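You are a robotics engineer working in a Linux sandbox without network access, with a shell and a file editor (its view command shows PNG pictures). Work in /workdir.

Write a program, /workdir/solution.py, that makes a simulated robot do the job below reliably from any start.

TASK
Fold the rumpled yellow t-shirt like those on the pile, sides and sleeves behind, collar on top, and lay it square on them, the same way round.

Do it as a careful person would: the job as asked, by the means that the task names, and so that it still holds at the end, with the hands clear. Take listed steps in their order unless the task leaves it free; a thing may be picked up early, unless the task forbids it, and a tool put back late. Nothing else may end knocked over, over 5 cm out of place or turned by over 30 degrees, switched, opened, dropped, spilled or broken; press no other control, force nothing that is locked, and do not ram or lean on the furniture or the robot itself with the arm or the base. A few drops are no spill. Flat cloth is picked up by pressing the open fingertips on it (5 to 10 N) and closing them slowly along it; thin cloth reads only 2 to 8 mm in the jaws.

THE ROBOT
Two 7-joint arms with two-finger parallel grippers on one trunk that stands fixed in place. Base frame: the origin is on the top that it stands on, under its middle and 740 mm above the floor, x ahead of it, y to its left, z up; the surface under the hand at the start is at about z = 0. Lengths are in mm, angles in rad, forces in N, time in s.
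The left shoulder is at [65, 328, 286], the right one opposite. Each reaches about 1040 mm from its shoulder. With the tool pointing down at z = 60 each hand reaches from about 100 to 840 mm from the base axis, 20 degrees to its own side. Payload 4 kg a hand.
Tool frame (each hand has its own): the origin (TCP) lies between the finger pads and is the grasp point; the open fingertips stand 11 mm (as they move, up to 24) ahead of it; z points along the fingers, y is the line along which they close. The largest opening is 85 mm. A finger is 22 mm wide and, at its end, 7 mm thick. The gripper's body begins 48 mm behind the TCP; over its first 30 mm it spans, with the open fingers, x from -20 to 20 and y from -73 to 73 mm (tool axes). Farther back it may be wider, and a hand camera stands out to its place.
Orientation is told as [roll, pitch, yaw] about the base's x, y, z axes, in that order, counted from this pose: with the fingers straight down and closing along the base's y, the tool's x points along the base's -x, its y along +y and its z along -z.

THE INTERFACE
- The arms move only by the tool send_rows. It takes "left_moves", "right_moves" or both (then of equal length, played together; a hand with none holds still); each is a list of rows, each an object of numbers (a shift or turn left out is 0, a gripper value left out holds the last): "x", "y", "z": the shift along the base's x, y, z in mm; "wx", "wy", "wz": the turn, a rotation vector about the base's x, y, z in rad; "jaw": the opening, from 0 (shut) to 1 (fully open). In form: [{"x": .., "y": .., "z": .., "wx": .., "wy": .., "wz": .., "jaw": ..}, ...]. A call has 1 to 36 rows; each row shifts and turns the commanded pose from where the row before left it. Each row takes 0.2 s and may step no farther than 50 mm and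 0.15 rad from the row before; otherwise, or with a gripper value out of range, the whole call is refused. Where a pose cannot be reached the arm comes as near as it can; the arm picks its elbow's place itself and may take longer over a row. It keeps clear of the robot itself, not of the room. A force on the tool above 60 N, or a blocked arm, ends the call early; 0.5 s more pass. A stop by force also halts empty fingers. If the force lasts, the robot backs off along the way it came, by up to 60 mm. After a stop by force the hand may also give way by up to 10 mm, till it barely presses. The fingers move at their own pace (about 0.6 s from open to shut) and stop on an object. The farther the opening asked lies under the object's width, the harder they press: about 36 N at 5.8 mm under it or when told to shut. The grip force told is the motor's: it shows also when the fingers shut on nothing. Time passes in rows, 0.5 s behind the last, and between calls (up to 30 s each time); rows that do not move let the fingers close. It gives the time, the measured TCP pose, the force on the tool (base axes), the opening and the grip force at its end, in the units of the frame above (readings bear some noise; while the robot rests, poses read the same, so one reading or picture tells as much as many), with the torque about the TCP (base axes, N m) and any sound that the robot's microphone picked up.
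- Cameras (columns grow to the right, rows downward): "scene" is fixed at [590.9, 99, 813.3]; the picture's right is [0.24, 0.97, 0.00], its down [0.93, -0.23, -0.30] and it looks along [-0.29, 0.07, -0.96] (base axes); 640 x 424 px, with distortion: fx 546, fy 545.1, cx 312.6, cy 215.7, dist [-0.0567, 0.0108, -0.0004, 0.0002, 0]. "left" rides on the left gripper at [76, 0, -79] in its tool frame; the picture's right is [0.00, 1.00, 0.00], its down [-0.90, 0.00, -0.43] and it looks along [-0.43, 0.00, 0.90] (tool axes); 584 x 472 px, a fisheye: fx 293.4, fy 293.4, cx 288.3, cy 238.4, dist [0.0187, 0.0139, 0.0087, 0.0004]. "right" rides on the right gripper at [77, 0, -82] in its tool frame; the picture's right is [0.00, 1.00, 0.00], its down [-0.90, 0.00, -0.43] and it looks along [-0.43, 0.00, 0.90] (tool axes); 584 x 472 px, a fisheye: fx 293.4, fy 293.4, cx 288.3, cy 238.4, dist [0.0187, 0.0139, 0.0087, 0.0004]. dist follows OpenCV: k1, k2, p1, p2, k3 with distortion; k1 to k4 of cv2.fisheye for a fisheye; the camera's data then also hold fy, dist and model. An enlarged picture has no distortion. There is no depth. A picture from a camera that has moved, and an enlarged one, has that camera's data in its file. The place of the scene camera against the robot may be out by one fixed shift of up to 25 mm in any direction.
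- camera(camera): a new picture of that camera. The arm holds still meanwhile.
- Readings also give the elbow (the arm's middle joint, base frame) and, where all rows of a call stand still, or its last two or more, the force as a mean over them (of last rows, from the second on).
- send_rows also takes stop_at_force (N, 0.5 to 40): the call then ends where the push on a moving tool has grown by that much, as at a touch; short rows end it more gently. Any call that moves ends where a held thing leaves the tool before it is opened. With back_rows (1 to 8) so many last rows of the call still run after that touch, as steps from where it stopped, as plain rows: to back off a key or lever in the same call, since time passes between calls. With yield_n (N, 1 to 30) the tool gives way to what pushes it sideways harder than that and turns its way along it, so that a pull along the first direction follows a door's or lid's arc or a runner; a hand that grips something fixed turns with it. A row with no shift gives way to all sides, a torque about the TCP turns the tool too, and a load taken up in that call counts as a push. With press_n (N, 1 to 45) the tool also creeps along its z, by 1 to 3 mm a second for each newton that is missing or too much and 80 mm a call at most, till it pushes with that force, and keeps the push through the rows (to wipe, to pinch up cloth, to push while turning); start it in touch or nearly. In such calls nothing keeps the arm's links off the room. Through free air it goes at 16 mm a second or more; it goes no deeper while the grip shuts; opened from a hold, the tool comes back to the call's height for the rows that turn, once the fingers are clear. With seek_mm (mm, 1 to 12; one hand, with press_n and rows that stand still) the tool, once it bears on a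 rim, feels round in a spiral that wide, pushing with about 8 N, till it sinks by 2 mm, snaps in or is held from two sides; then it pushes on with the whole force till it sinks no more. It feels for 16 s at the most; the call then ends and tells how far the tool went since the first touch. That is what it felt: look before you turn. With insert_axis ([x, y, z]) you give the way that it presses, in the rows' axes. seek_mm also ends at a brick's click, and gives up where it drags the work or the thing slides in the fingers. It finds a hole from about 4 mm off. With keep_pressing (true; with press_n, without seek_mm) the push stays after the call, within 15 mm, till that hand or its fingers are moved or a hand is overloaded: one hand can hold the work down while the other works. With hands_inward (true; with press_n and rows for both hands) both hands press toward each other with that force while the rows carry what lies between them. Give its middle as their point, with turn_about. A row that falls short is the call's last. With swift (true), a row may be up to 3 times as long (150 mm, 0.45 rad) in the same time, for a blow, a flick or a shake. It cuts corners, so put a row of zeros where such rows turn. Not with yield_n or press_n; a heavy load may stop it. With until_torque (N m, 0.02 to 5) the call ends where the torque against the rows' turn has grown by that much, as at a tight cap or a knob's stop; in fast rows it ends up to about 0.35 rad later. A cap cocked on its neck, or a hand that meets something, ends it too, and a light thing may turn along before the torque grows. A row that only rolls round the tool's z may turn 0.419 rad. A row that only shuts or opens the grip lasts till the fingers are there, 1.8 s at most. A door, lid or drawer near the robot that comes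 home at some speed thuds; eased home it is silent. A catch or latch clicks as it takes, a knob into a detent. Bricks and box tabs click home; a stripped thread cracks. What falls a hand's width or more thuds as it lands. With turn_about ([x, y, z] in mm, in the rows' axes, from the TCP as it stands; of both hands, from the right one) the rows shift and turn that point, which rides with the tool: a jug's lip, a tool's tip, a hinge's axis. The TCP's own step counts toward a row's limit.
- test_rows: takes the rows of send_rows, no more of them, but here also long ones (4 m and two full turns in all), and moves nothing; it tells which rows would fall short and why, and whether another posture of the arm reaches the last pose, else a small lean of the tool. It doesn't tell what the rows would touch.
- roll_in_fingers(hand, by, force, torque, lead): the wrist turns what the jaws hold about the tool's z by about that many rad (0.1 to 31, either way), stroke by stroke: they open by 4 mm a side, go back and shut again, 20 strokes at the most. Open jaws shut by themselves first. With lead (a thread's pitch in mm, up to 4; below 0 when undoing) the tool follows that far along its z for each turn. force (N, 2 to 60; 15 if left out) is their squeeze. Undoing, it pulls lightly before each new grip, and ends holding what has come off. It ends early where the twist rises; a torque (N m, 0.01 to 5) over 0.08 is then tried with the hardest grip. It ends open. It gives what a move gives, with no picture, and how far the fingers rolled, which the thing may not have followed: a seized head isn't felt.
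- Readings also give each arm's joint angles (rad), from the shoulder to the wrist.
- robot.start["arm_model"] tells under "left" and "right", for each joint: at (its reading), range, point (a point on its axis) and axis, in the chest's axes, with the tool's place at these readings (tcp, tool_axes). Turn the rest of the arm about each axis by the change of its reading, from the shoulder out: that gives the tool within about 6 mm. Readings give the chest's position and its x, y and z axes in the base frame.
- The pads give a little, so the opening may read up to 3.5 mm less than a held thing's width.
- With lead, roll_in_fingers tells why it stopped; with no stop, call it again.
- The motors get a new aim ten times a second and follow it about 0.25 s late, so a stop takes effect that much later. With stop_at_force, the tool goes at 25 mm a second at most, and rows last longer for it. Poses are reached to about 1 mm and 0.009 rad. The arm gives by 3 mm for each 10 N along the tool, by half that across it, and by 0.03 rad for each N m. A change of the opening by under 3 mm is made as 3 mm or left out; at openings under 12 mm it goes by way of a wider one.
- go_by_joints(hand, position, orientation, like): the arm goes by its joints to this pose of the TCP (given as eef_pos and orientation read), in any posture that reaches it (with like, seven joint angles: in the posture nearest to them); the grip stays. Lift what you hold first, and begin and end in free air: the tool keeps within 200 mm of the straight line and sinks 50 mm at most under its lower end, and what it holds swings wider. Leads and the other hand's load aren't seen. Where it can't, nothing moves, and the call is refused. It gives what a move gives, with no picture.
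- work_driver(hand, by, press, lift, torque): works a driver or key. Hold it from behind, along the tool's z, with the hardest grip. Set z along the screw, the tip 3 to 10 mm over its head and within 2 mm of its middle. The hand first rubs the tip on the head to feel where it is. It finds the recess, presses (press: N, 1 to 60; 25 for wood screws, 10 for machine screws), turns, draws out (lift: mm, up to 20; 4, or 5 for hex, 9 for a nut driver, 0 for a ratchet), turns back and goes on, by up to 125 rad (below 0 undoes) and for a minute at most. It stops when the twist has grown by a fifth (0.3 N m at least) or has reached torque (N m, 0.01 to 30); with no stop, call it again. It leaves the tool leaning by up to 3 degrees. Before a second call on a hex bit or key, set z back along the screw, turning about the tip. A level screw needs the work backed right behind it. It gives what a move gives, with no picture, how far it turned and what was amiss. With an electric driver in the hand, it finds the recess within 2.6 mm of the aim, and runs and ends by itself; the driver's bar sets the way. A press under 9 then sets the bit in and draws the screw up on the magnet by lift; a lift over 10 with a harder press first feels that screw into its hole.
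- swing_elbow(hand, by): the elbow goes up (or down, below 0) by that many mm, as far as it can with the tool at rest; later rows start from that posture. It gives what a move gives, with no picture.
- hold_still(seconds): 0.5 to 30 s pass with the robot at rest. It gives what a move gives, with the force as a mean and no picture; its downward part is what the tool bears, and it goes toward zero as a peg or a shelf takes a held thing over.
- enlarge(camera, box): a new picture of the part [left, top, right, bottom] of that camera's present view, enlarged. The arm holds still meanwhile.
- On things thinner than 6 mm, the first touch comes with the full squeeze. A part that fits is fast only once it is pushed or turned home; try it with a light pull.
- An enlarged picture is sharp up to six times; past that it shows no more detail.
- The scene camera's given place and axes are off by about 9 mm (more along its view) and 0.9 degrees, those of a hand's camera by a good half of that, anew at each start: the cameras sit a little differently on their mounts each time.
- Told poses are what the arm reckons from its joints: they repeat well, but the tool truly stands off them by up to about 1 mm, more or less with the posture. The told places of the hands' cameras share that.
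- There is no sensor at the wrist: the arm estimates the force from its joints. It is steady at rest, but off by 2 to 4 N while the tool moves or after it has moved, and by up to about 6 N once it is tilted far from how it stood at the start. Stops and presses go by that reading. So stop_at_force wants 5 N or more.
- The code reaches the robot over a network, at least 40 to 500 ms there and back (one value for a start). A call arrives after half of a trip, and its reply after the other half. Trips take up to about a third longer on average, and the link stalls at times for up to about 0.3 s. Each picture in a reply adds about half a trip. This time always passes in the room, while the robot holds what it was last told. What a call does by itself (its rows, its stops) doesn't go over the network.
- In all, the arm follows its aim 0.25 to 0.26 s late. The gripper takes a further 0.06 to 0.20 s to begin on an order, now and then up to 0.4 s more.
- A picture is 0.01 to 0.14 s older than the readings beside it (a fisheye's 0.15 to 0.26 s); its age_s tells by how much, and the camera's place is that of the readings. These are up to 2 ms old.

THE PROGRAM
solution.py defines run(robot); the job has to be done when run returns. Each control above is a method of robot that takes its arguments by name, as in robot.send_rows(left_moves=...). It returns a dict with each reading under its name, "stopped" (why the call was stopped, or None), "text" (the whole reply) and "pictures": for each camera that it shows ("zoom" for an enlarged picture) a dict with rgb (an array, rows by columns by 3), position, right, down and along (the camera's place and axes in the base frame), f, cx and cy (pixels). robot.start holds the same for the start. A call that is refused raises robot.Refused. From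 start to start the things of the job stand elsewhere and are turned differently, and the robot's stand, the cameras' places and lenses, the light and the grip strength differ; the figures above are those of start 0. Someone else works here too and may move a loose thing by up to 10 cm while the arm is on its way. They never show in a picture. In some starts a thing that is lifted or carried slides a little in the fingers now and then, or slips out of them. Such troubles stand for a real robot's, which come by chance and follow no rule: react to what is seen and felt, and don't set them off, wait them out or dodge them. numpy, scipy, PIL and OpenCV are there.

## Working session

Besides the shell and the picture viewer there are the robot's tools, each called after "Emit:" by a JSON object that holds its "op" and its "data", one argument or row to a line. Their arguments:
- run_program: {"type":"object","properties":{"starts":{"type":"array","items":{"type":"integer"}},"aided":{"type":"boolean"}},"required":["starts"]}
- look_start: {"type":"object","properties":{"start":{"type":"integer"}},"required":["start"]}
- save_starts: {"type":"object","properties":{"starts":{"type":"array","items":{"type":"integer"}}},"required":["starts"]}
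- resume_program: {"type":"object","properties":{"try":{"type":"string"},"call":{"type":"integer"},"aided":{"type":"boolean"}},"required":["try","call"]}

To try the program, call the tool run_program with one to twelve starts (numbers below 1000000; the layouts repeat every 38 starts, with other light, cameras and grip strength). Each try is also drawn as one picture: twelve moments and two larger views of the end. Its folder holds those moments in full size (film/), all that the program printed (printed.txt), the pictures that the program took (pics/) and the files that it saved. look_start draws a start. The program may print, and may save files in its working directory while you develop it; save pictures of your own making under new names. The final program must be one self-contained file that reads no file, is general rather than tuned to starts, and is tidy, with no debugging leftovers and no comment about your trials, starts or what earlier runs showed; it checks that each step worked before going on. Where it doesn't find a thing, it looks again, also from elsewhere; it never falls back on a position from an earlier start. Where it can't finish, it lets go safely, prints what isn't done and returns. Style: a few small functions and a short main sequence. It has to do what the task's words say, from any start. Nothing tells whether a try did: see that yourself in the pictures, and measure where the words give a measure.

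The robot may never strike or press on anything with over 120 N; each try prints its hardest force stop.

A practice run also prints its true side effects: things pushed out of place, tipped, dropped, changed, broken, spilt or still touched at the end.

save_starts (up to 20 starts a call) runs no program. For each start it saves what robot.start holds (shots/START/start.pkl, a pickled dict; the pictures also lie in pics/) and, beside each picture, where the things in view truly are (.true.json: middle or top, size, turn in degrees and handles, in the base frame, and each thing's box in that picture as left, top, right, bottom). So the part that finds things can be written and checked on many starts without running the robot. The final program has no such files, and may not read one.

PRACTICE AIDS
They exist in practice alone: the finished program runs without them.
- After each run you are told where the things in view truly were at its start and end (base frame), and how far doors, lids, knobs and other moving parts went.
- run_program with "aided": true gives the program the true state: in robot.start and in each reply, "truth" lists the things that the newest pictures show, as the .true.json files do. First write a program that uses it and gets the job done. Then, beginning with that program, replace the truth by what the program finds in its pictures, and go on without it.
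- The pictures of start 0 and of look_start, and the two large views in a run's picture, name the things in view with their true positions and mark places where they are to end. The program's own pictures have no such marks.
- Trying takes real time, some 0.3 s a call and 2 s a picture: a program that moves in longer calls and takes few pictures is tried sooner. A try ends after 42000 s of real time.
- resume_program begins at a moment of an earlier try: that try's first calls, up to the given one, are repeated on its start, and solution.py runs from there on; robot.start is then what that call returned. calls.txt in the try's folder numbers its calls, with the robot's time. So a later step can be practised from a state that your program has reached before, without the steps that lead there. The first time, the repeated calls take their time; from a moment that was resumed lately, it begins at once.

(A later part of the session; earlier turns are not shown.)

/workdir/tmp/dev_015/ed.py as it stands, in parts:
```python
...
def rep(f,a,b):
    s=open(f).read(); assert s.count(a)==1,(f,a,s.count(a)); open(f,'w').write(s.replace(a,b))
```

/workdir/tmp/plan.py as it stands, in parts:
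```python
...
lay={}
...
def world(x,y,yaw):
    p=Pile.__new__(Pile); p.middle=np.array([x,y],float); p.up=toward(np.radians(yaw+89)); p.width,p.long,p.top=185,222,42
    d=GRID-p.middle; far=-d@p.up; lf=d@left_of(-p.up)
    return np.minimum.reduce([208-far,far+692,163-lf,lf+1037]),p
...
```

```bash
cd /workdir/dev; cat p4_plan.py
```

```text
# ---------------------------------------------------------------- where to work

SIDES = np.array([-1.0, 1.0])
OUTWARD = np.outer(SIDES, [0, 1])
BITE = 36
NIP = 14
TAB = 42


class Bench:
    """The table, the pile, and the site at which the shirt is best spread out and folded."""

    def __init__(self, arms, room, pile):
        self.arms, self.room_map, self.pile = arms, room, pile
        arms.pile = pile
        self.half, self.long = 0.85 * pile.width, 1.92 * pile.long
        self.site = self.best_place(self.flat_room, self.folding_cost)

    def check_pile(self, shirt):
        """Look at the pile again, unless the shirt hides it; if it has been moved, choose a new site."""
        before = self.pile
        if before.distance(GRID[shirt.mask]).min() > 0:
            self.pile = self.arms.pile = Pile(self.arms, before.middle, self.room_map > 0)
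        if length(self.pile.middle - before.middle) > 20:
            self.site = self.best_place(self.flat_room, self.folding_cost)

    def room(self, points):
        cells = np.clip(((points - ORIGIN) / CELL).astype(int), 0, np.array(SHAPE) - 1)
        return self.room_map[cells[..., 0], cells[..., 1]]

    def floor(self, points):
        """The height of what cloth lies on at these points."""
        return np.where(self.pile.distance(points) < 25, self.pile.top + 6, 0)

    def crowding(self, place, shape, edge_give, pile_give):
        """How badly a shape, given by its left half in shirt sizes, lies over the table's edge or on other things."""
        half = np.array(shape) * [self.long, self.half]
        points = turned(np.vstack([half, half * [1, -1]]), place[..., 2:]) + place[..., None, :2]
        things = np.vstack([self.arms.posts, self.pile.middle])
        box = np.array([half[:, 0].max() / 2, self.half])
        gaps = np.minimum((abs(turned(things - place[..., None, :2], -place[..., 2:]) - box * [1, 0]) - box).max(-1),
                          length(points[..., None, :] - things).min(-2))
        return (excess(25 - self.room(points), np.tile(edge_give, 2)).sum(-1)
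                + excess(60 - self.pile.distance(points), np.tile(pile_give, 2)).max(-1) + excess(80 - gaps.min(-1), 15))

    def flat_room(self, place):
        shape = [[0, 0], [0, 1], [0.2, 1], [0.4, 1], [0.6, 1], [0.72, 1.4], [0.88, 1], [1, 0.35]]
        return self.crowding(place, shape, [30, 15, 40, 40, 25, 50, 70, 110], [8, 8, 12, 15, 15, 25, 15, 15])

    def hem_room(self, place):
        shape = [[0, 0], [0, 1.2], [0.2, 1.1], [0.35, 1], [0.45, 1.4], [0.6, 1.4], [0.6, 0.6], [0.6, 0]]
        return self.crowding(place, shape, [30, 12, 40, 50, 110, 130, 50, 14], [15] * 8)

    def best_place(self, room, cost):
        """Search for the place of the hem and the collar's direction with the least crowding and cost."""
        chance = np.random.default_rng(0)
        places = chance.uniform([80, -500, -np.pi], [850, 500, np.pi], (30000, 3))
        to_shoulders = [length(places[:, :2] - arm.foot) for arm in self.arms.arm.values()]
        places = places[np.argsort(room(places) + excess(np.max(to_shoulders, 0) - 720, 50), kind='stable')[:1000]]
        for spread in (50, 25, 12, 6):
            places = places[np.argsort(room(places) + cost(places))[:12]]
            places = np.vstack([places, chance.normal(np.repeat(places, 20, 0), [spread, spread, spread / 250])])
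        total = room(places) + cost(places)
        log('place', places[np.argmin(total)] * [1, 1, 57.3], 'room', float(room(places)[np.argmin(total)]), 'total', float(total.min()))  #D
        return places[np.argmin(total)]

    def open_track(self, start, width, place):
        """The track that lays the shirt, held by its sleeves in the frame start, with its hem at a place."""
        run = CFG.get('run', 0.5) * self.long
        return carrying(OUTWARD * width / 2, OUTWARD, start, ahead(place, run), shirt_lay(0.7 * self.long, run, 0, 65))[..., 1:, :, :]

    def hem_track(self, start, place, width=None):
        """The track that takes the hem's corners, with the frame start between them, and lays the shirt at a place."""
        grips = OUTWARD * (self.half - 0.7 * NIP if width is None else width / 2)
        return carrying(grips, OUTWARD + [1, 0], ahead(start, 0, np.pi), ahead(place, NIP, np.pi),
                        shirt_lay(self.long - 6, self.long - 6, CFG.get('tilt', 0.2)))

    def packet_track(self, middle, size, edge, face_up):
        """The track that takes the packet, which lies about the frame middle, by an edge and lays it face up on the pile.
        The edge is 0 for its fold, 1 or -1 for a side."""
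        deep, turn, tab, depth = size[abs(edge)], edge * np.pi / 2, CFG.get('tab', TAB), CFG.get('depth', 14)
        grips = OUTWARD * (size[1] / 2 - 20) + [0, CFG.get('off', 12) * edge]
        start = ahead(ahead(middle, 0, np.pi - turn), deep / 2 - depth) if face_up else ahead(ahead(middle, 0, turn), depth - deep / 2)
        end = ahead(np.r_[self.pile.middle, heading(-self.pile.up) - turn], deep / 2 - tab + CFG.get('shift', 22))
        return carrying(grips, grips * 0 + [-1, 0], start, end, packet_lay(deep - tab, self.pile.top))

    def packet_tracks(self, middle, size, face_up=False):
        """The tracks that take the packet to the pile and their costs; it keeps its shape best when held by its fold."""
        tracks = [self.packet_track(middle, size, edge, face_up) for edge in (0, 1, -1)]
        return tracks, np.array([awkward(self.arms, track[..., int(face_up):, :, :]) + CFG.get('aside', 60) * (i > 0) for i, track in enumerate(tracks)])

    def folding_cost(self, place, parts=False):
        """How awkward all steps from laying the shirt out to stacking it are at a place."""
        line = self.pile.width / 2
        steps = [self.hem_track(place, place)[..., :3:-1, :, :]]
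        for side in SIDES:
            grips = np.array([[30, self.half - BITE], [0.66 * self.long, 1.05 * self.half]]) * [1, side]
            steps.append(placed(folding(grips, grips * [1, -1] + [0, 2 * line * side], grips * 0 + [0, 1], 10, 4), place))
        grips = OUTWARD * (line - 20) + [BITE, 0]
        steps.append(placed(folding(grips, grips + [0.76 * self.long, 0], grips * 0 + [1, 0], 18, 4), place))
        carries = self.packet_tracks(ahead(place, self.long - self.pile.long / 2), np.array([self.pile.long, 2 * line]))[1]
        costs = [awkward(self.arms, step) for step in steps] + [carries.min(0)]
        if parts: return costs + list(carries)  #D
        return sum(costs)

    def best_spreading(self, cost):
        """The best place at which to lay the shirt down with its hem free, given what laying it there costs."""
        return self.best_place(self.hem_room, lambda place: cost(place) + self.regrip_cost(place))

    def regrip_cost(self, place):
        """How awkward it is to take the shirt on to the site from a place, if its hem lands a little to either side."""
        places = [ahead(ahead(ahead(place, -20, np.pi / 2), side), 0, -np.pi / 2) for side in (-30, 30)]
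        return sum(awkward(self.arms, self.hem_track(start, self.site)[..., :5, :, :]) for start in places) / 2
```

```bash
cd /workdir/dev; cat p5_steps.py; cat mk.py rs.py ed.py
```

```text
# ---------------------------------------------------------------- handling cloth

def pinch(bench, paths, outs, jaw, steady):
    """Press the open fingers on the cloth's edge and close them. When steady, the inner finger stays put."""
    arms = bench.arms

    def opened(share, lift=0):
        aims = {}
        for (hand, path), out in zip(paths.items(), outs):
            closing = left_of(toward(path[0, 3]))
            slide = steady * 42 * jaw * share * closing * np.sign(closing @ out)
            aims[hand] = path[0] + [*slide, lift + bench.floor(path[0, :2]), 0, 0, 0, jaw * share]
        return aims
    arms.straighten()
    if not (arms.travel(opened(1, 100)) and arms.move(opened(1))):
        raise Missed('the hands did not get to the cloth')
    arms.move(*map(opened, [1] * 5 + list(np.linspace(1, 0, 12 if steady else 5)[1:])), press_n=7)
    if not all(map(arms.holds, paths)):
        raise Missed('a pinch missed the cloth')


def follow(arms, paths, step=46):
    """Take the held cloth along the paths, leaving out a station that an arm can't get to."""
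    stations = [dict(zip(paths, aims)) for aims in zip(*paths.values())][1:]
    while stations and not arms.move(*stations, step=step) and not arms.now['stopped']:
        gaps = [sum(length(aim[:3] - arms.at(h)[:3]) for h, aim in station.items()) for station in stations]
        stations = stations[np.argmin(gaps) + 1:]
    if arms.now['stopped'] or not all(map(arms.holds, paths)):
        raise Trouble(arms.now['stopped'] or 'the cloth slipped from the fingers')


def let_go(arms, hands, stroke=None):
    """Open the fingers a little and draw them out, by a stroke that smooths the cloth or else the way they point, then up."""
    back = {h: 40 * arms.turn(h).apply([0, 0, 1]) if stroke is None else stroke for h in hands}
    arms.move(*({h: arms.at(h, share * back[h] + [0, 0, lift], jaw=0.33) for h in hands}
                for share, lift in ((0, 0), (1, 0), (1, 90))))


def shift_cloth(bench, track, jaw=0.55, steady=False, step=46, stroke=None, foresight=0):
    """Pinch at the start of a track, follow it and let go. With foresight, the hands
    pinch with that share of the sideways lean that they need in the end, so as not to twist the cloth."""
    paths = easiest(bench.arms, track)
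    for path in paths.values():
        across = toward(path[:, 3])
        lean = foresight * np.clip(path[-1, 4:6] @ across[-1], -0.8, 0.8)
        path[:4, 4:6] += lean * across[:4]
        path[0, 2] += 8 * abs(lean)
    log('track', __import__('inspect').stack()[1].function, float(awkward(bench.arms, track)), *[f'{h}: {np.round(p[0], 2).tolist()} -> {np.round(p[-1], 2).tolist()}' for h, p in paths.items()])  #D
    pinch(bench, paths, toward(track[0, :, 3] - np.pi / 2), jaw, steady)
    follow(bench.arms, paths, step)
    let_go(bench.arms, paths, stroke)


def frame_between(grips):
    """The frame midway between two grips, with the second on its left."""
    return np.r_[grips.mean(0), heading(grips[1] - grips[0]) - np.pi / 2]


# ---------------------------------------------------------------- spreading the shirt out

def edge_grip(bench, shirt, side, line, upper, slope):
    """A grip on the upper or lower half, in the shirt's frame, where it lies beyond a line; and its outward direction."""
    along, beyond = shirt.rim[:, 0], side * shirt.rim[:, 1] - line
    free = (bench.room(shirt.outline) > 15) & (bench.pile.distance(shirt.outline) > 38) & (beyond > CFG.get('least', 11)) & (along > 28)
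    free &= along > 0.5 * bench.long if upper else along < 0.45 * bench.long
    if not free.any():
        return None
    best = np.argmax(np.where(free, beyond + slope * along * (beyond[free].max() > BITE), -np.inf))
    out = unit([0, side] + upper * bends(shirt.rim)[1][best])
    return shirt.rim[best] - min(BITE - 3, beyond[best] + 6) * out, out


def far_corners(bench, shirt, third=False):
    """Grips at the two corners of the outline that lie farthest apart, and their outward directions.
    With third, the corner farthest off the line between them takes the place of the one nearer to it."""
    rim = shirt.outline
    found = corners(rim)
    found = found[bench.room(rim[found]) > 0]
    if len(found) < 2:
        raise Trouble('the shirt shows no corners')
    gaps = length(rim[found, None] - rim[None, found])
    pair = found[list(np.unravel_index(np.argmax(gaps), gaps.shape))]
    if third:
        other = found[np.argmax(abs((rim[found] - rim[pair[0]]) @ left_of(rim[pair[1]] - rim[pair[0]])))]
        pair[np.argmin(length(rim[pair] - rim[other]))] = other
    outs = bends(rim)[1][pair]
    return rim[pair] - BITE * outs, outs


def sleeves(bench, shirt):
    """Grips at both sleeves and their outward directions; at far corners where a sleeve can't be got at."""
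    found = [edge_grip(bench, shirt, side, 0, True, 0) for side in SIDES]
    if None in found:
        return far_corners(bench, shirt)
    grips, outs = np.array(found).swapaxes(0, 1)
    return shirt.point(grips), turned(outs, shirt.place[2])


def open_out(bench, shirt, grips, outs, turn_over=None):
    """Lift the shirt by two grips, draw it taut and lay it down, so that the hem lies free."""
    arms = bench.arms
    wide = grips.mean(0) + unit(grips - grips.mean(0)) * max(length(grips[1] - grips[0]) / 2, 130)
    paths = easiest(arms, pose([grips, grips, wide], [[PINCH_HEIGHT], [106], [106]], heading(outs) + np.pi / 2))
    way = 0 if turn_over is None else int((list(paths)[0] == 'right') != turn_over)
    log('tips', grips, outs, *paths, turn_over, way)  #D
    pinch(bench, paths, outs, 0.55, True)
    follow(arms, {h: path[:2] for h, path in paths.items()})
    arms.move({h: path[2] for h, path in paths.items()}, stop_at_force=10)

    def abreast(width):
        return {h: pose([450, side * width / 2], 376, np.pi) for h, side in zip(HANDS, (1, -1))}
    arms.move(abreast(arms.span()))
    arms.move(abreast(600), stop_at_force=6)
    width = arms.span() - 25

    def laying(place):
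        return ways(arms, bench.open_track(np.array([450, 0, np.pi * (1 - way)]), width, place))[way]
    place = bench.best_spreading(lambda place: laying(place)[1])
    paths = laying(place)[0]
    arms.move(abreast(width))
    follow(arms, paths)
    let_go(arms, HANDS)
    shirt.see(ahead(place, 0.35 * bench.long)[:2])


def take_off(bench, shirt):
    """Lift the shirt off the pile by its shoulders, so that it falls open, and lay it on the table."""
    pile = bench.pile
    start = np.r_[pile.middle + pile.up * 0.3 * pile.long, heading(pile.up)]
    run = 0.5 * bench.long

    def track(place, turn):
        return carrying(OUTWARD * 68, OUTWARD * 0 + [1, 0], ahead(start, 0, turn), ahead(place, run), shirt_lay(0.92 * bench.long, run, 0, 40))
    place = bench.best_place(bench.hem_room, lambda place: np.minimum(*(awkward(bench.arms, track(place, t)) for t in (0, np.pi))))
    shift_cloth(bench, min((track(place, t) for t in (0, np.pi)), key=lambda t: awkward(bench.arms, t)))
    shirt.see(place[:2])


def lay_out(bench, shirt):
    """Take the hem's corners and lay the shirt at the site; tells whether the hands can do that from here."""
    bench.check_pile(shirt)
    arms, rim = bench.arms, shirt.rim
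    tips = rim[[np.argmax(np.where(rim[:, 0] < 100, side * rim[:, 1] - rim[:, 0], -np.inf)) for side in SIDES]]
    grips = shirt.point(tips - NIP * unit(OUTWARD - [1, 0]))
    track = bench.hem_track(frame_between(grips), bench.site, length(grips[1] - grips[0]) + CFG.get('taut', 4))
    log('hemcost', float(awkward(arms, track)))  #D
    if awkward(arms, track) > awkward(arms, bench.hem_track(bench.site, bench.site)) + 25:
        return False
    shift_cloth(bench, track)
    shirt.see(ahead(bench.site, 0.45 * bench.long)[:2])
    return True


def shoulders(bench, shirt):
    """How far from the hem the shoulders lie; it is reckoned where they hang over the table's edge."""
    if bench.room(shirt.point([[shirt.ends(y)[1], y] for y in (-55, 55)])).max() < 12:
        return 1.03 * bench.long
    return shirt.rim[:, 0].max()


def spread(bench, shirt):
    """Get the shirt to lie flat and face down at the site, changing the grips where the same ones don't help."""
    at_site = False
    for attempt in range(CFG.get('tries', 13)):
        fill = shirt.find_hem(2 * bench.half, bench.room)
        face_up = at_site and shirt.shows_print()
        square = fill > 0.9 and abs(np.ptp(shirt.edges(90)) / bench.half - 2) < 0.12 and not face_up
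        if at_site and square and shoulders(bench, shirt) > 0.95 * bench.long:
            return
        try:
            if attempt == CFG.get('scramble'): square = fill = 0; open_out(bench, shirt, *far_corners(bench, shirt, True)); continue  #D
            at_site = square and lay_out(bench, shirt)
            if bench.pile.distance(shirt.middle) < -30:
                take_off(bench, shirt)
            elif face_up or not at_site and fill > 0.86 and attempt % 4 < 3:
                open_out(bench, shirt, *sleeves(bench, shirt), face_up)
            elif not at_site:
                open_out(bench, shirt, *far_corners(bench, shirt, attempt > 0 and attempt % 2 == 0))
        except Trouble as why:
            log('TROUBLE', why)  #D
            at_site = False
            let_go(bench.arms, HANDS)
            shirt.see()
    raise Trouble('the shirt does not come to lie flat')


# ---------------------------------------------------------------- folding and stacking

BODY = np.arange(40.0, 221, 20)


def fold(bench, shirt, grips, ends, outs, land, stroke, pull=0.0):
    """Fold the cloth from grips over to ends, both in the shirt's frame, and stroke on over it by a length and a rise.
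    With a pull, a higher arch first draws the shirt back by that much."""
    track = folding(grips, ends, outs, land)
    if pull:
        track[0, :, 0] += pull
        track[2, :, 0] -= CFG.get('slack', 15)
        track[2, :, 2] = length(ends - grips) / 2
        track, shirt.place = np.delete(track, 1, 0), ahead(shirt.place, -pull)
    onward = turned(unit((ends - grips).sum(0)), shirt.place[2])
    shift_cloth(bench, placed(track, shirt.place), steady=True, stroke=np.r_[stroke[0] * onward, stroke[1]])


def fold_side(bench, shirt, side, levels=BODY):
    """Fold one side with its sleeve on to the back, and tuck in what still sticks out."""
    line, other = bench.pile.width / 2 + CFG.get('line', 2), int(side < 0)
    before = np.array([shirt.edges(level)[other] for level in levels])
    for _ in range(3):
        edge = np.clip(np.median([side * shirt.edges(level)[1 - other] for level in levels]), line, line + 8)
        found = [g for upper in (False, True) if (g := edge_grip(bench, shirt, side, edge, upper, 0.5 * upper - 0.2))]
        if not found:
            return
        grips, outs = np.array(found).swapaxes(0, 1)
        crease = line - np.interp(grips[:, 0] / bench.long, [0.1, 0.7], CFG.get('bulge', [3, 0]))
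        ends = np.column_stack([grips[:, 0], side * np.minimum(2 * crease - side * grips[:, 1], side * grips[:, 1] - 25)])
        land = np.where((grips[:, 0] < 0.45 * bench.long) & (levels is BODY), 10, CFG.get('sland', 20))
        log('side', side, grips, ends)  #D
        try:
            fold(bench, shirt, grips, ends, outs, land, CFG.get('sstroke', (36, 16)))
        except Trouble as why:
            log('TROUBLE', why)  #D
            let_go(bench.arms, HANDS)
        shirt.see()
        shirt.align(levels, [shirt.edges(level)[other] for level in levels] - before)
        log('edges', [shirt.edges(v).round().tolist() for v in (15, 60, 120, 200, 270, 330, 380)], shirt.ends(0), shirt.rim[:, 1].min(), shirt.rim[:, 1].max())  #D


def centre(bench, shirt):
    """Set the frame's x on the flat shirt's middle line, through the body and, where it shows, the neck."""
    shirt.align(BODY, [shirt.edges(level).mean() for level in BODY])
    rim = shirt.rim
    if shoulders(bench, shirt) == rim[:, 0].max():
        neck = rim[[np.argmax(np.where(abs(rim[:, 1] - 55 * side) < 40, rim[:, 0], 0)) for side in SIDES]].mean(0)
        log('neck', neck)  #D
        shirt.align([*BODY, *[neck[0]] * 5], [*0 * BODY, *[neck[1]] * 5])


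def fold_sides(bench, shirt):
    """Fold both sides in, so that the shirt is as wide as the pile."""
    centre(bench, shirt)
    log('flat', shirt.place * [1, 1, 57.3], shirt.edges(120), shirt.ends(0), shirt.rim[:, 0].max())  #D
    for side in SIDES:
        fold_side(bench, shirt, side)
    too_wide = np.ptp([shirt.edges(level) for level in BODY], axis=1) - bench.pile.width
    if too_wide.max() > 35 or too_wide[-1] < -25:
        raise Trouble('the sides did not fold to the width of the pile')


def fold_half(bench, shirt):
    """Fold the hem up to the shoulders, so that the shirt is as long as the pile."""
    levels = np.linspace(40, min(shirt.ends(0)[1] - 50, 340), 12)
    shirt.align(levels, np.clip([shirt.edges(level) for level in levels], -110, 110).mean(1))
    across = SIDES * (bench.pile.width / 2 - 22)
    grips = np.array([[shirt.ends(y)[0] + BITE, y] for y in across])
    top = shoulders(bench, shirt)
    crease = top - bench.pile.long
    pull = next((p for p in range(0, 200, 10) if bench.room(shirt.point([[top - 12 - p, y] for y in across])).min() > 0), 200)
    ends = np.column_stack([[2 * crease - BITE - CFG.get('loss', 28)] * 2, across])
    log('half', shirt.place * [1, 1, 57.3], grips, ends, float(pull))  #D
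    fold(bench, shirt, grips, ends, np.array([[-1.0, 0]] * 2), CFG.get('land', 26), CFG.get('stroke', (50, 10)), pull)
    shirt.see(shirt.point([crease + bench.pile.long / 2, 0]), 10)
    shirt.place = ahead(shirt.place, shirt.ends(0)[0])
    log('packet', shirt.rim.min(0), shirt.rim.max(0), [shirt.ends(v).round().tolist() for v in (-70, 0, 70)])  #D
    for side in SIDES:
        fold_side(bench, shirt, side, BODY / 2)
    if np.any(abs(np.ptp(shirt.rim, axis=0) - [bench.pile.long, bench.pile.width + 10]) > 35):
        raise Trouble('the shirt did not fold to the size of the pile')


def stack(bench, shirt):
    """Take the packet by its fold and lay it face up on the pile."""
    bench.check_pile(shirt)
    on_pile = bench.pile.distance(shirt.middle) < 0
    across = np.arange(-60, 61, 15)
    slope, crease = np.polyfit(across, [shirt.ends(y)[0] for y in across], 1)
    long = bench.pile.long if on_pile else shirt.rim[:, 0].max() - crease
    right, left = np.median([shirt.edges(crease + share * long) for share in (0.15, 0.3, 0.45, 0.6, 0.75)], 0)
    start = np.r_[shirt.point([crease, (right + left) / 2]), shirt.place[2] - np.arctan(slope) / 2]
    tracks, costs = bench.packet_tracks(ahead(start, long / 2), [long, left - right], on_pile)
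    log('carry', costs, float(slope), long, left - right)  #D
    shift_cloth(bench, tracks[np.argmin(costs)], CFG.get('pjaw', 0.5), step=30, stroke=np.r_[-CFG.get('away', (23, 33))[0] * bench.pile.up, CFG.get('away', (23, 33))[1]], foresight=CFG.get('match', 0))


def inspect(bench, shirt):
    """Look at the stacked shirt; tells by how much its worst edge is off the pile's."""
    pile = bench.pile
    shirt.see(pile.middle, pile.top + np.array([4, 26]))
    shirt.place = np.r_[pile.middle, heading(pile.up)]
    sides = np.median([shirt.edges(level) for level in range(-70, 61, 10)], 0)
    ends = np.array([np.median([shirt.ends(y)[0] for y in (-60, 0, 60)]), shirt.rim[:, 0].max()])
    low = turned(outline(patch(shirt.pics, YELLOW, pile.top + 8)) - pile.middle, -heading(pile.up))
    loose = max(side * (np.percentile(low[(side * low[:, 1] > 50) & (abs(low[:, 0]) < 90), 1], [50 + 50 * side, 50 + 10 * side]) @ [1, -1]) for side in SIDES)
    log('end', sides, ends, 'loose', float(loose)); truth('end', bench.arms.seen)  #D
    end_pictures(bench.arms, pile)  #D
    if abs(np.ptp(sides) - pile.width) > 28 or loose > 18 or CFG.pop('redo', 0):
        raise Trouble('the shirt on the pile is not neat')
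    return max(*abs(sides - SIDES * pile.width / 2), *abs(ends - SIDES * pile.long / 2)) + CFG.pop('relay', 0)


def persist(step, bench, shirt):
    """Do a step; after a pinch that missed, look again and repeat it."""
    for _ in range(2):
        with suppress(Missed):
            return step(bench, shirt)
        log('MISSED')  #D
        let_go(bench.arms, HANDS)
        shirt.see(z=4 + bench.floor(shirt.middle))
    step(bench, shirt)


def fold_and_stack(bench, shirt):
    """The whole job, from however the shirt lies."""
    shirt.see()
    spread(bench, shirt)
    fold_sides(bench, shirt)
    persist(fold_half, bench, shirt)
    for _ in range(3):
        persist(stack, bench, shirt)
        if inspect(bench, shirt) < 22:
            return
    raise Trouble('the shirt does not lie square on the pile')


def survey(arms):
    """Find the shirt, the pile and the table's edges."""
    shirt = Shirt(arms)
    for hand in HANDS:
        calibrate(arms, hand, shirt.middle)
    pics = [pic for spot in SURVEY for pic in look(arms, spot)]
    room = table_room(pics, arms.posts)
    seen = patch(pics, PILE, 30, room > 0)
    bench = Bench(arms, room, Pile(arms, GRID[seen].mean(0) if seen.any() else SURVEY[0], room > 0))
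    log('costs', np.array(bench.folding_cost(bench.site, True))); show_bench(bench, pics)  #D
    return bench, shirt


def run(robot):
    configure(robot)  #D
    if 'resume' in CFG: return resumed(robot)  #D
    arms = Arms(robot)
    arms.unwind()
    bench = None
    for _ in range(CFG.get('rounds', 2)):
        try:
            if not bench:
                bench, shirt = survey(arms)
            fold_and_stack(bench, shirt)
            arms.travel({})
            return
        except (Trouble, robot.Refused) as why:
            log('TROUBLE', why)  #D
            trouble = why
            let_go(arms, HANDS)
        except Exception:  #D
            return log('CRASH', __import__('traceback').format_exc())  #D
    arms.travel({})
    print('Not done:', trouble)
import sys,pickle
# mk.py "{start: cfg, ...}"  -> solution.py with a debug lookup of settings by start
cfg=eval(sys.argv[1]) if len(sys.argv)>1 else {}
keys={}
for s,c in cfg.items():
    d=pickle.load(open(f'/workdir/shots/{s}/start.pkl','rb'))
    keys[round(float(d['pictures']['scene']['position'][0]*7+d['pictures']['scene']['position'][1]))]=c
assert len(keys)==len(cfg)
src=''.join(open('/workdir/dev/'+f).read() for f in ('p1_vision.py','p0_debug.py','p2_motion.py','p3_look.py','p4_plan.py','p5_steps.py'))
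src+=f"\n\ndef configure(robot):\n    p=robot.start['pictures']['scene']['position']\n    CFG.update({keys}.get(round(float(p[0]*7+p[1])),{{}})); log('cfg', CFG)\n"
open('/workdir/solution.py','w').write(src)
import sys,pickle,re,numpy as np
# rs.py 016_start12 "dict(...)" -> solution.py that resumes at the carry
run=sys.argv[1]; cfg=eval(sys.argv[2]); L=open(f'/workdir/runs/{run}/log.txt').read().split('\n')
num=lambda k:[float(x) for x in re.findall(r'-?\d+\.?\d*',[l for l in L if l.startswith(k)][-1])]
d=pickle.load(open(f"/workdir/shots/{run.split('start')[1]}/start.pkl",'rb'))
import json
st=json.loads(json.dumps({k:d[k] for k in ('arm_model','chest position')},default=lambda a:a.tolist()))
cfg['resume']=dict(start=st,left=num('calib left')[:2],right=num('calib right')[:2],pile=num('pile'),half=num('half')[:3])
src=''.join(open('/workdir/dev/'+f).read() for f in ('p1_vision.py','p0_debug.py','p2_motion.py','p3_look.py','p4_plan.py','p5_steps.py'))
src+=f"\n\ndef configure(robot):\n    CFG.update({cfg}); log('cfg', {eval(sys.argv[2])})\n"
open('/workdir/solution.py','w').write(src)
def sub(f,a,b,new):
    s=open(f).read(); i=s.index(a); j=s.index(b,i) if b else len(s); open(f,'w').write(s[:i]+new+s[j:])
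def rep(f,a,b):
    s=open(f).read(); assert s.count(a)==1,(f,a,s.count(a)); open(f,'w').write(s.replace(a,b))
```

```bash
cd /workdir/tmp; cat judge.py; echo ----; cat ends.py; echo ----; cat mock.py; for r in 015 016; do for d in ../runs/${r}_*; do echo $d; grep -E "TRUE end|^end" $d/log.txt | cut -c1-260; done; done
```

```text
import sys,re,glob
from pair import *
def patch2(pics,kind,hs):
    maps=np.array([[from_above(p,p['labels'],z) for z in hs] for p in pics])
    wholes=np.array([[blob(m==kind) for m in v] for v in maps])
    return blob(wholes.all(1).any(0)&~np.any((maps>=WOOD)&~wholes,(0,1)))
ims=[]
for run in sys.argv[1:]:
  for d in sorted(glob.glob(f'/workdir/runs/{run}_start*'),key=lambda d:int(d.split('start')[1])):
    L=open(d+'/log.txt').read(); name=d.split('/')[-1]
    m=re.findall(r'TRUE end name=yellow t-shirt centre=(\[.*?\]) corners=(\[\[.*?\]\]) top_z=(\S+) own_corners=.*? lies_open=(\S+) neck=(\[.*?\])',L)
    if not m: continue
    c,k,tz,op,n=(np.array(eval(x)) for x in m[-1])
    p=re.findall(r'^pile (\[.*?\]) \S+ \S+ (\S+) (\S+)',L,re.M)[-1]; mid=np.array(eval(p[0])); a=np.array(np.radians(float(p[2]))); top=float(p[1])
    k2=turned(k[:,:2]-mid,-a); n2=turned(n[:2]-mid,-a)
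    P=pics(name)[-1]; M=patch2(P,YELLOW,(top+4,top+26)); rim=turned(outline(M)-mid,-a)
    ed=np.array([[f(rim[abs(rim[:,0]-x)<4,1]) for f in (np.min,np.max)] for x in np.arange(-70,61,10)])
    fe=[rim[abs(rim[:,1]-y)<6,0].min() for y in (-60,0,60)]
    neck=rim[[np.argmax(np.where(abs(rim[:,1]-55*s)<45,rim[:,0],-99)) for s in (-1,1)]]
    bare=(from_above(P[0],P[0]['labels'],top)==PILE)&(from_above(P[1],P[1]['labels'],top)==PILE)
    deep=ndimage.distance_transform_edt(bare).max()*4
    print(name,'fold',np.round(fe),'true',np.sort(k2[:,0])[:2].round(),'sides',np.median(ed,0).round(),'out',(np.array([-rim[:,1].min(),rim[:,1].max()])-abs(np.median(ed,0))).round(),'neck',neck.mean(0).round(),'true',n2.round(),'bare',round(deep))
    X,Y=np.meshgrid(np.arange(150,-150,-1.5),np.arange(150,-150,-1.5),indexing='ij'); Q=turned(np.dstack([X,Y]),a)+mid
    im=cv2.remap(P[0]['rgb'],*project(P[0],np.dstack([Q,0*X+top+15])),cv2.INTER_CUBIC)[...,::-1].copy()
    cv2.polylines(im,[((150-rim[:,::-1])/1.5).astype('i4')],True,(255,0,0)); cv2.rectangle(im,(37,24),(163,176),(0,0,255)); cv2.putText(im,name.replace('start',''),(2,12),0,.4,(0,0,0)); ims.append(im)
ims+=[ims[0]*0]*(-len(ims)%7)
cv2.imwrite('v.png',np.vstack([np.hstack(ims[i:i+7]) for i in range(0,len(ims),7)]))
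----
import sys,re,json,glob,numpy as np,pickle
# ends.py RUN : true end state in the pile's frame
run=sys.argv[1]
PY={}
for d in sorted(glob.glob(f'/workdir/runs/{run}_start*'),key=lambda d:int(d.split('start')[1])):
    L=open(d+'/log.txt').read(); s=int(d.split('start')[1])
    m=re.findall(r'TRUE end name=yellow t-shirt centre=(\[.*?\]) corners=(\[\[.*?\]\]) top_z=(\S+) own_corners=.*? lies_open=(\S+) neck=(\[.*?\])',L)
    cfg=re.findall(r'^cfg (.*)',L,re.M)
    if not m: print(s,'no end',re.findall(r'^(?:TROUBLE|CRASH).*',L,re.M)); continue
    c,k,tz,op,n=(np.array(eval(x)) for x in m[-1])
    p=re.findall(r'^pile (\[.*?\]) \S+ \S+ (\S+) (\S+)',L,re.M)[-1]; mid=np.array(eval(p[0])); a=np.radians(float(p[2]))
    R=np.array([[np.cos(a),np.sin(a)],[-np.sin(a),np.cos(a)]])
    k2=(k[:,:2]-mid)@R.T; k2=k2[np.lexsort((k2[:,1]>0,k2[:,0]>0))]
    print(s,cfg[-1] if cfg else '','fold',k2[:2].round().astype(int).tolist(),'collar',k2[2:].round().astype(int).tolist(),'neck',((n[:2]-mid)@R.T).round(),'z',c[2],'top',tz,'open',op,'| seen',re.findall(r'^end (.*)',L,re.M)[-1])
----
# ideal robot + scripted shirt outlines, to catch errors in the steps
import sys,pickle,numpy as np,cv2,os
sys.path.insert(0,'/workdir/tmp'); os.chdir('/workdir/tmp')
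src=''.join(open('/workdir/dev/'+f).read() for f in ('p1_vision.py','p0_debug.py','p2_motion.py','p3_look.py','p4_plan.py','p5_steps.py'))
exec(src)
def log(*a):
    if not str(a[0]).startswith('  '): print(*[np.round(x,2).tolist() if isinstance(x,(np.ndarray,float)) else x for x in a])
def show(*a,**k): pass
show_bench=end_pictures=show
def variant(r): return 0
import plan
class Robot:
    class Refused(Exception): pass
    def __init__(s,n):
        s.start=pickle.load(open(f'/workdir/shots/{n}/start.pkl','rb')); s.r=dict(s.start); s.r['stopped']=None; s.r['text']=''; s.n=0
    def go_by_joints(s,hand,position,orientation,like): s.r=dict(s.r); s.r[hand+'_eef_pos']=position; s.r[hand+'_orientation']=orientation; return s.r
    def send_rows(s,**k):
        s.r=dict(s.r); s.r['stopped']=None
        for h in HANDS:
            rows=k.get(h+'_moves',[])
            if 'stop_at_force' in k: rows=rows[:len(rows)//2]; s.r['stopped']='force'
            for w in rows:
                assert np.linalg.norm([w['x'],w['y'],w['z']])<=50 and np.linalg.norm([w['wx'],w['wy'],w['wz']])<=.15 and 0<=w['jaw']<=1,w
                s.r[h+'_eef_pos']=(np.array(s.r[h+'_eef_pos'])+[w['x'],w['y'],w['z']]).tolist()
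                s.r[h+'_orientation']=(Rotation.from_rotvec([w['wx'],w['wy'],w['wz']])*Rotation.from_euler('xyz',s.r[h+'_orientation'])).as_euler('xyz').tolist()
                s.r[h+'_gripper_width']=max(3,85*w['jaw']); s.n+=1
        return s.r
    def camera(s,camera): return {'pictures':s.start['pictures']}
def poly(P): return cv2.fillPoly(np.zeros(SHAPE,'u1'),[((P-ORIGIN)/CELL)[:,::-1].astype('i4')],1)>0
H=np.array([[0,158],[262,158],[270,205],[330,195],[385,160],[428,60],[412,0.]]); FULL=np.vstack([H,(H*[1,-1])[::-1]])
n=int(sys.argv[1]); key=[k for k,v in plan.lay.items() if v==n][0]; room,pl=plan.world(*key); d=plan.L[n]
state={'P':None}
def find(arms,kind,spot,z,within=True):
    look(arms,np.array(spot,float)); return [None],poly(state['P'])&(room>0)
_Pile=Pile
def Pile(*p):
    q=_Pile.__new__(_Pile); q.__dict__.update(pl.__dict__); return q
def calibrate(*a): pass
def patch(p,kind,z,w=True): return pl.distance(GRID)<0 if kind==PILE else poly(state['P'])
def table_room(*a): return room
_up=[True]*int(os.environ.get('UP',0)); Shirt.shows_print=lambda s,z=4: bool(_up and _up.pop())
t=d['tips']; e=left_of(unit(t[1]-t[0]))*70; state['P']=np.array([t[0],t.mean(0)+e,t[1],t.mean(0)-e])
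_see=Shirt.see; last={}
_ot,_ht=Bench.open_track,Bench.hem_track
def see(s,spot=None,z=4):
    import inspect; fr=inspect.stack()[1]; f=fr.function; v=fr.frame.f_locals
    W=lambda P,p:turned(P,p[2])+p[:2]
    if f=='open_out': state['P']=W(np.minimum(FULL,[275,999]),v['place'])
    if f=='take_off': state['P']=W(np.minimum(FULL,[275,999]),v['place'])
    if f=='lay_out': state['L']=FULL.copy(); state['pl']=v['bench'].site
    if f=='fold_side': state['L'][:,1]=v['side']*np.minimum(v['side']*state['L'][:,1],92)
    if f=='fold_half': state['L'][:,0]=np.maximum(state['L'][:,0],206)
    if f=='inspect': state['pl']=np.r_[pl.middle-pl.up*317,heading(pl.up)]
    if f in('lay_out','fold_side','fold_half','inspect'): state['P']=W(state['L'],state['pl'])
    s.arms.seen={}; _see(s,spot,z)
Shirt.see=see
CFG.update(eval(os.environ.get('CFG','{}'))); r=Robot(n); run(r); print('rows',r.n)
../runs/015_start0
end [-86.71, 92.26] [-120.05, 114.02] loose 2.38
   TRUE end name=yellow t-shirt centre=[308.0, 417.0, 55.0] corners=[[294.0, 267.0, 45.0], [433.0, 428.0, 69.0], [305.0, 552.0, 64.0], [163.0, 382.0, 46.0]] top_z=79.0 own_corners=[[308.0, 328.0, 51.0], [223.0, 403.0, 46.0], [279.0, 401.0, 57.0], [327.0, 389.0
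../runs/015_start1
end [-88.57, 84.69] [-111.52, 114.53] loose 8.6
   TRUE end name=yellow t-shirt centre=[554.0, 330.0, 56.0] corners=[[446.0, 233.0, 41.0], [646.0, 240.0, 56.0], [648.0, 420.0, 66.0], [435.0, 417.0, 45.0]] top_z=77.0 own_corners=[[470.0, 270.0, 47.0], [478.0, 369.0, 50.0], [538.0, 382.0, 58.0], [546.0, 302.0
../runs/015_start11
end [-86.24, 85.0] [-122.66, 125.16] loose 14.08
   TRUE end name=yellow t-shirt centre=[300.0, 377.0, 54.0] corners=[[173.0, 288.0, 32.0], [413.0, 294.0, 63.0], [404.0, 468.0, 67.0], [165.0, 475.0, 45.0]] top_z=80.0 own_corners=[[280.0, 328.0, 47.0], [284.0, 406.0, 53.0], [224.0, 371.0, 42.0], [243.0, 396.0
../runs/015_start13
end [-99.47, 115.6] [-110.27, 94.88] loose 13.44
   TRUE end name=yellow t-shirt centre=[882.0, -210.0, 54.0] corners=[[750.0, -126.0, 26.0], [796.0, -306.0, 51.0], [964.0, -285.0, 63.0], [975.0, -102.0, 57.0]] top_z=84.0 own_corners=[[757.0, -131.0, 21.0], [990.0, -126.0, 23.0], [976.0, -151.0, 57.0], [863.
../runs/015_start17
end [-95.08, 87.87] [-107.89, 122.91] loose 10.65
   TRUE end name=yellow t-shirt centre=[499.0, 383.0, 56.0] corners=[[384.0, 286.0, 41.0], [595.0, 292.0, 59.0], [591.0, 467.0, 64.0], [371.0, 464.0, 52.0]] top_z=79.0 own_corners=[[436.0, 328.0, 47.0], [432.0, 443.0, 45.0], [444.0, 479.0, 51.0], [488.0, 349.0
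../runs/015_start2
end [-86.35, 107.93] [-118.03, 108.79] loose 3.16
   TRUE end name=yellow t-shirt centre=[548.0, 260.0, 55.0] corners=[[405.0, 258.0, 50.0], [562.0, 128.0, 61.0], [684.0, 261.0, 60.0], [536.0, 405.0, 52.0]] top_z=76.0 own_corners=[[445.0, 248.0, 43.0], [551.0, 346.0, 48.0], [504.0, 269.0, 50.0], [510.0, 293.0
../runs/015_start20
end [-85.65, 107.04] [-120.25, 114.18] loose 8.82
   TRUE end name=yellow t-shirt centre=[545.0, 189.0, 54.0] corners=[[390.0, 184.0, 24.0], [564.0, 55.0, 51.0], [686.0, 189.0, 73.0], [521.0, 321.0, 68.0]] top_z=81.0 own_corners=[[456.0, 152.0, 44.0], [566.0, 260.0, 49.0], [509.0, 277.0, 43.0], [487.0, 231.0,
../runs/015_start28
end [-89.17, 95.15] [-116.15, 115.7] loose 6.97
   TRUE end name=yellow t-shirt centre=[272.0, 453.0, 56.0] corners=[[277.0, 306.0, 45.0], [399.0, 473.0, 55.0], [251.0, 586.0, 61.0], [128.0, 402.0, 50.0]] top_z=79.0 own_corners=[[280.0, 372.0, 60.0], [188.0, 445.0, 60.0], [230.0, 451.0, 47.0], [294.0, 417.0
../runs/015_start3
end [-104.93, 91.59] [-114.92, 106.01] loose 4.3
   TRUE end name=yellow t-shirt centre=[772.0, 198.0, 54.0] corners=[[626.0, 214.0, 49.0], [778.0, 65.0, 62.0], [893.0, 183.0, 67.0], [759.0, 346.0, 51.0]] top_z=78.0 own_corners=[[669.0, 216.0, 47.0], [763.0, 287.0, 46.0], [787.0, 303.0, 45.0], [760.0, 202.0,
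../runs/015_start7
end [-89.03, 85.77] [-114.29, 114.43] loose 5.46
   TRUE end name=yellow t-shirt centre=[555.0, 328.0, 56.0] corners=[[436.0, 236.0, 43.0], [648.0, 235.0, 64.0], [653.0, 413.0, 69.0], [435.0, 418.0, 40.0]] top_z=78.0 own_corners=[[485.0, 281.0, 50.0], [508.0, 363.0, 47.0], [500.0, 396.0, 49.0], [537.0, 308.0
end [-83.86, 99.47] [-102.94, 116.55] loose 6.33
   TRUE end name=yellow t-shirt centre=[543.0, 321.0, 54.0] corners=[[448.0, 209.0, 30.0], [637.0, 231.0, 63.0], [641.0, 413.0, 64.0], [429.0, 416.0, 51.0]] top_z=73.0 own_corners=[[464.0, 277.0, 51.0], [470.0, 366.0, 52.0], [486.0, 380.0, 55.0], [501.0, 303.0
../runs/015_start8
end [-82.23, 95.91] [-111.69, 119.9] loose 4.46
   TRUE end name=yellow t-shirt centre=[399.0, 375.0, 55.0] corners=[[295.0, 269.0, 34.0], [498.0, 291.0, 67.0], [490.0, 469.0, 59.0], [271.0, 459.0, 49.0]] top_z=79.0 own_corners=[[324.0, 338.0, 53.0], [334.0, 421.0, 53.0], [367.0, 389.0, 56.0], [393.0, 368.0
../runs/015_start9
end [-85.61, 91.65] [-107.58, 120.96] loose 4.69
   TRUE end name=yellow t-shirt centre=[494.0, 376.0, 55.0] corners=[[380.0, 276.0, 39.0], [588.0, 290.0, 49.0], [589.0, 464.0, 78.0], [374.0, 462.0, 42.0]] top_z=78.0 own_corners=[[420.0, 332.0, 46.0], [432.0, 434.0, 53.0], [470.0, 422.0, 55.0], [477.0, 330.0
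../runs/016_start10
end [-102.46, 91.23] [-115.77, 106.17] loose 9.21
   TRUE end name=yellow t-shirt centre=[846.0, 269.0, 54.0] corners=[[695.0, 262.0, 46.0], [844.0, 136.0, 63.0], [963.0, 269.0, 59.0], [839.0, 421.0, 44.0]] top_z=90.0 own_corners=[[741.0, 278.0, 47.0], [878.0, 385.0, 14.0], [871.0, 348.0, 53.0], [832.0, 246.0
../runs/016_start12
end [-101.51, 81.37] [-118.38, 115.69] loose 4.85
   TRUE end name=yellow t-shirt centre=[844.0, 197.0, 56.0] corners=[[692.0, 217.0, 41.0], [845.0, 62.0, 67.0], [964.0, 192.0, 63.0], [838.0, 349.0, 37.0]] top_z=88.0 own_corners=[[763.0, 197.0, 48.0], [886.0, 299.0, 30.0], [872.0, 260.0, 55.0], [788.0, 184.0,
../runs/016_start13
../runs/016_start14
end [-106.9, 92.74] [-118.04, 105.72] loose 4.75
   TRUE end name=yellow t-shirt centre=[698.0, 268.0, 54.0] corners=[[557.0, 278.0, 49.0], [710.0, 133.0, 65.0], [832.0, 264.0, 66.0], [690.0, 421.0, 41.0]] top_z=76.0 own_corners=[[583.0, 262.0, 50.0], [698.0, 374.0, 46.0], [651.0, 306.0, 45.0], [633.0, 218.0
../runs/016_start18
../runs/016_start21
../runs/016_start22
end [-99.55, 99.68] [-114.7, 113.53] loose 8.59
   TRUE end name=yellow t-shirt centre=[768.0, 266.0, 54.0] corners=[[614.0, 262.0, 37.0], [769.0, 133.0, 58.0], [895.0, 266.0, 72.0], [740.0, 408.0, 53.0]] top_z=83.0 own_corners=[[677.0, 273.0, 51.0], [772.0, 359.0, 46.0], [789.0, 379.0, 59.0], [738.0, 291.0
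../runs/016_start23
end [-92.03, 87.27] [-123.77, 114.29] loose 4.78
   TRUE end name=yellow t-shirt centre=[310.0, 381.0, 55.0] corners=[[191.0, 285.0, 41.0], [414.0, 291.0, 68.0], [405.0, 473.0, 67.0], [183.0, 475.0, 44.0]] top_z=76.0 own_corners=[[259.0, 323.0, 48.0], [269.0, 420.0, 49.0], [258.0, 378.0, 51.0], [262.0, 416.0
../runs/016_start24
../runs/016_start37
end [-93.11, 95.32] [-113.47, 110.63] loose 6.83
   TRUE end name=yellow t-shirt centre=[626.0, 335.0, 55.0] corners=[[476.0, 332.0, 48.0], [633.0, 204.0, 56.0], [763.0, 337.0, 67.0], [589.0, 481.0, 48.0]] top_z=77.0 own_corners=[[536.0, 354.0, 49.0], [617.0, 427.0, 49.0], [596.0, 393.0, 48.0], [573.0, 284.0
../runs/016_start4
end [-79.6, 84.14] [-116.13, 112.18] loose 5.05
   TRUE end name=yellow t-shirt centre=[607.0, 378.0, 58.0] corners=[[502.0, 279.0, 49.0], [703.0, 300.0, 71.0], [690.0, 475.0, 64.0], [477.0, 453.0, 48.0]] top_z=84.0 own_corners=[[545.0, 342.0, 46.0], [532.0, 394.0, 47.0], [534.0, 448.0, 49.0], [612.0, 343.0
../runs/016_start5
```

```bash
cd /workdir/dev; cp -r /workdir/dev /workdir/tmp/dev_022; python3 - <<'E'
from ed import *
rep('p5_steps.py',"CFG.get('match', 0)","CFG.get('match', 0.6)")
E
cd ../tmp; for n in 13 24; do for a in 60 0; do echo "== $n aside $a"; CFG="dict(aside=$a)" python3 mock.py $n | grep -E "^(place|costs|carry|track stack|TROUBLE|rows|Not)" | cut -c1-330; done; done; python3 - <<'E'
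import sys; sys.path.insert(0,'/workdir/tmp')
import plan,numpy as np
for n in (13,24,10,12,3,22):
    key=[k for k,v in plan.lay.items() if v==n][0]; room,pl=plan.world(*key); print(n,key,pl.__dict__)
E
```

```text
== 13 aside 60
place [615.7, 85.88, -150.65] room 0.0 total 18.32
costs [1.13, 0.19, 0.19, 3.75, 13.06, 13.06, 96.97, 124.4]
place [449.59, 4.48, -169.08] room 0.0 total 0.01
carry [13.0, 96.46, 123.55] -0.0 221.36 184.52
track stack 13.0 left: [387.87, 39.79, 7.52, -0.26, 0.3, -0.08, 0.0] -> [797.74, -290.68, 66.0, 0.8, 1.01, -0.25, 0.0] right: [458.73, -86.16, 8.0, 2.08, 0.18, -0.33, 0.0] -> [942.26, -290.68, 66.0, 3.14, 0.62, 0.63, 0.0]
rows 1434
== 13 aside 0
place [579.58, -93.61, 131.92] room 0.0 total 6.7
costs [1.78, 0.02, 0.02, 3.49, 1.4, 23.92, 1.4, 16.79]
place [463.62, 1.74, -175.2] room 0.0 total 0.53
carry [24.23, 1.41, 16.79] 0.01 221.31 184.27
track stack 1.41 left: [385.56, 237.99, 5.06, 5.44, 0.01, -0.01, 0.0] -> [797.86, -139.86, 66.0, 4.71, 0.62, -0.01, 0.0] right: [481.63, 130.35, 5.0, 2.3, 0.0, -0.0, 0.0] -> [797.86, -284.14, 66.0, 1.57, 0.6, -0.0, 0.0]
rows 1466
== 24 aside 60
place [624.51, 61.65, -149.77] room 0.0 total 78.03
costs [1.11, 0.17, 0.16, 3.76, 72.84, 72.84, 277.2, 315.53]
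place [451.54, -4.36, 169.69] room 0.0 total 0.01
carry [74.17, 275.08, 312.63] -0.0 221.99 183.93
track stack 74.17 left: [397.73, 12.39, 8.15, -0.24, 0.38, -0.09, 0.0] -> [888.04, -281.0, 66.0, 0.8, 1.35, -0.39, 0.0] right: [470.23, -111.94, 8.84, 2.1, 0.24, -0.41, 0.0] -> [1031.96, -281.0, 66.0, 3.14, 1.1, 0.66, 0.0]
rows 1452
== 24 aside 0
place [624.51, 61.65, -149.77] room 0.0 total 78.03
costs [1.11, 0.17, 0.16, 3.76, 72.84, 72.84, 217.2, 255.53]
place [451.54, -4.36, 169.69] room 0.0 total 0.01
carry [74.17, 215.08, 252.63] -0.0 221.99 183.93
track stack 74.17 left: [397.73, 12.39, 8.15, -0.24, 0.38, -0.09, 0.0] -> [888.04, -281.0, 66.0, 0.8, 1.35, -0.39, 0.0] right: [470.23, -111.94, 8.84, 2.1, 0.24, -0.41, 0.0] -> [1031.96, -281.0, 66.0, 3.14, 1.1, 0.66, 0.0]
rows 1452
13 (870, -200, 1) {'middle': array([ 870., -200.]), 'up': array([0., 1.]), 'width': 185, 'long': 222, 'top': 42}
24 (960, -190, 1) {'middle': array([ 960., -190.]), 'up': array([0., 1.]), 'width': 185, 'long': 222, 'top': 42}
10 (830, 280, 46) {'middle': array([830., 280.]), 'up': array([-0.70710678,  0.70710678]), 'width': 185, 'long': 222, 'top': 42}
12 (820, 280, 46) {'middle': array([820., 280.]), 'up': array([-0.70710678,  0.70710678]), 'width': 185, 'long': 222, 'top': 42}
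3 (800, 200, 46) {'middle': array([800., 200.]), 'up': array([-0.70710678,  0.70710678]), 'width': 185, 'long': 222, 'top': 42}
22 (750, 420, 46) {'middle': array([750., 420.]), 'up': array([-0.70710678,  0.70710678]), 'width': 185, 'long': 222, 'top': 42}
```

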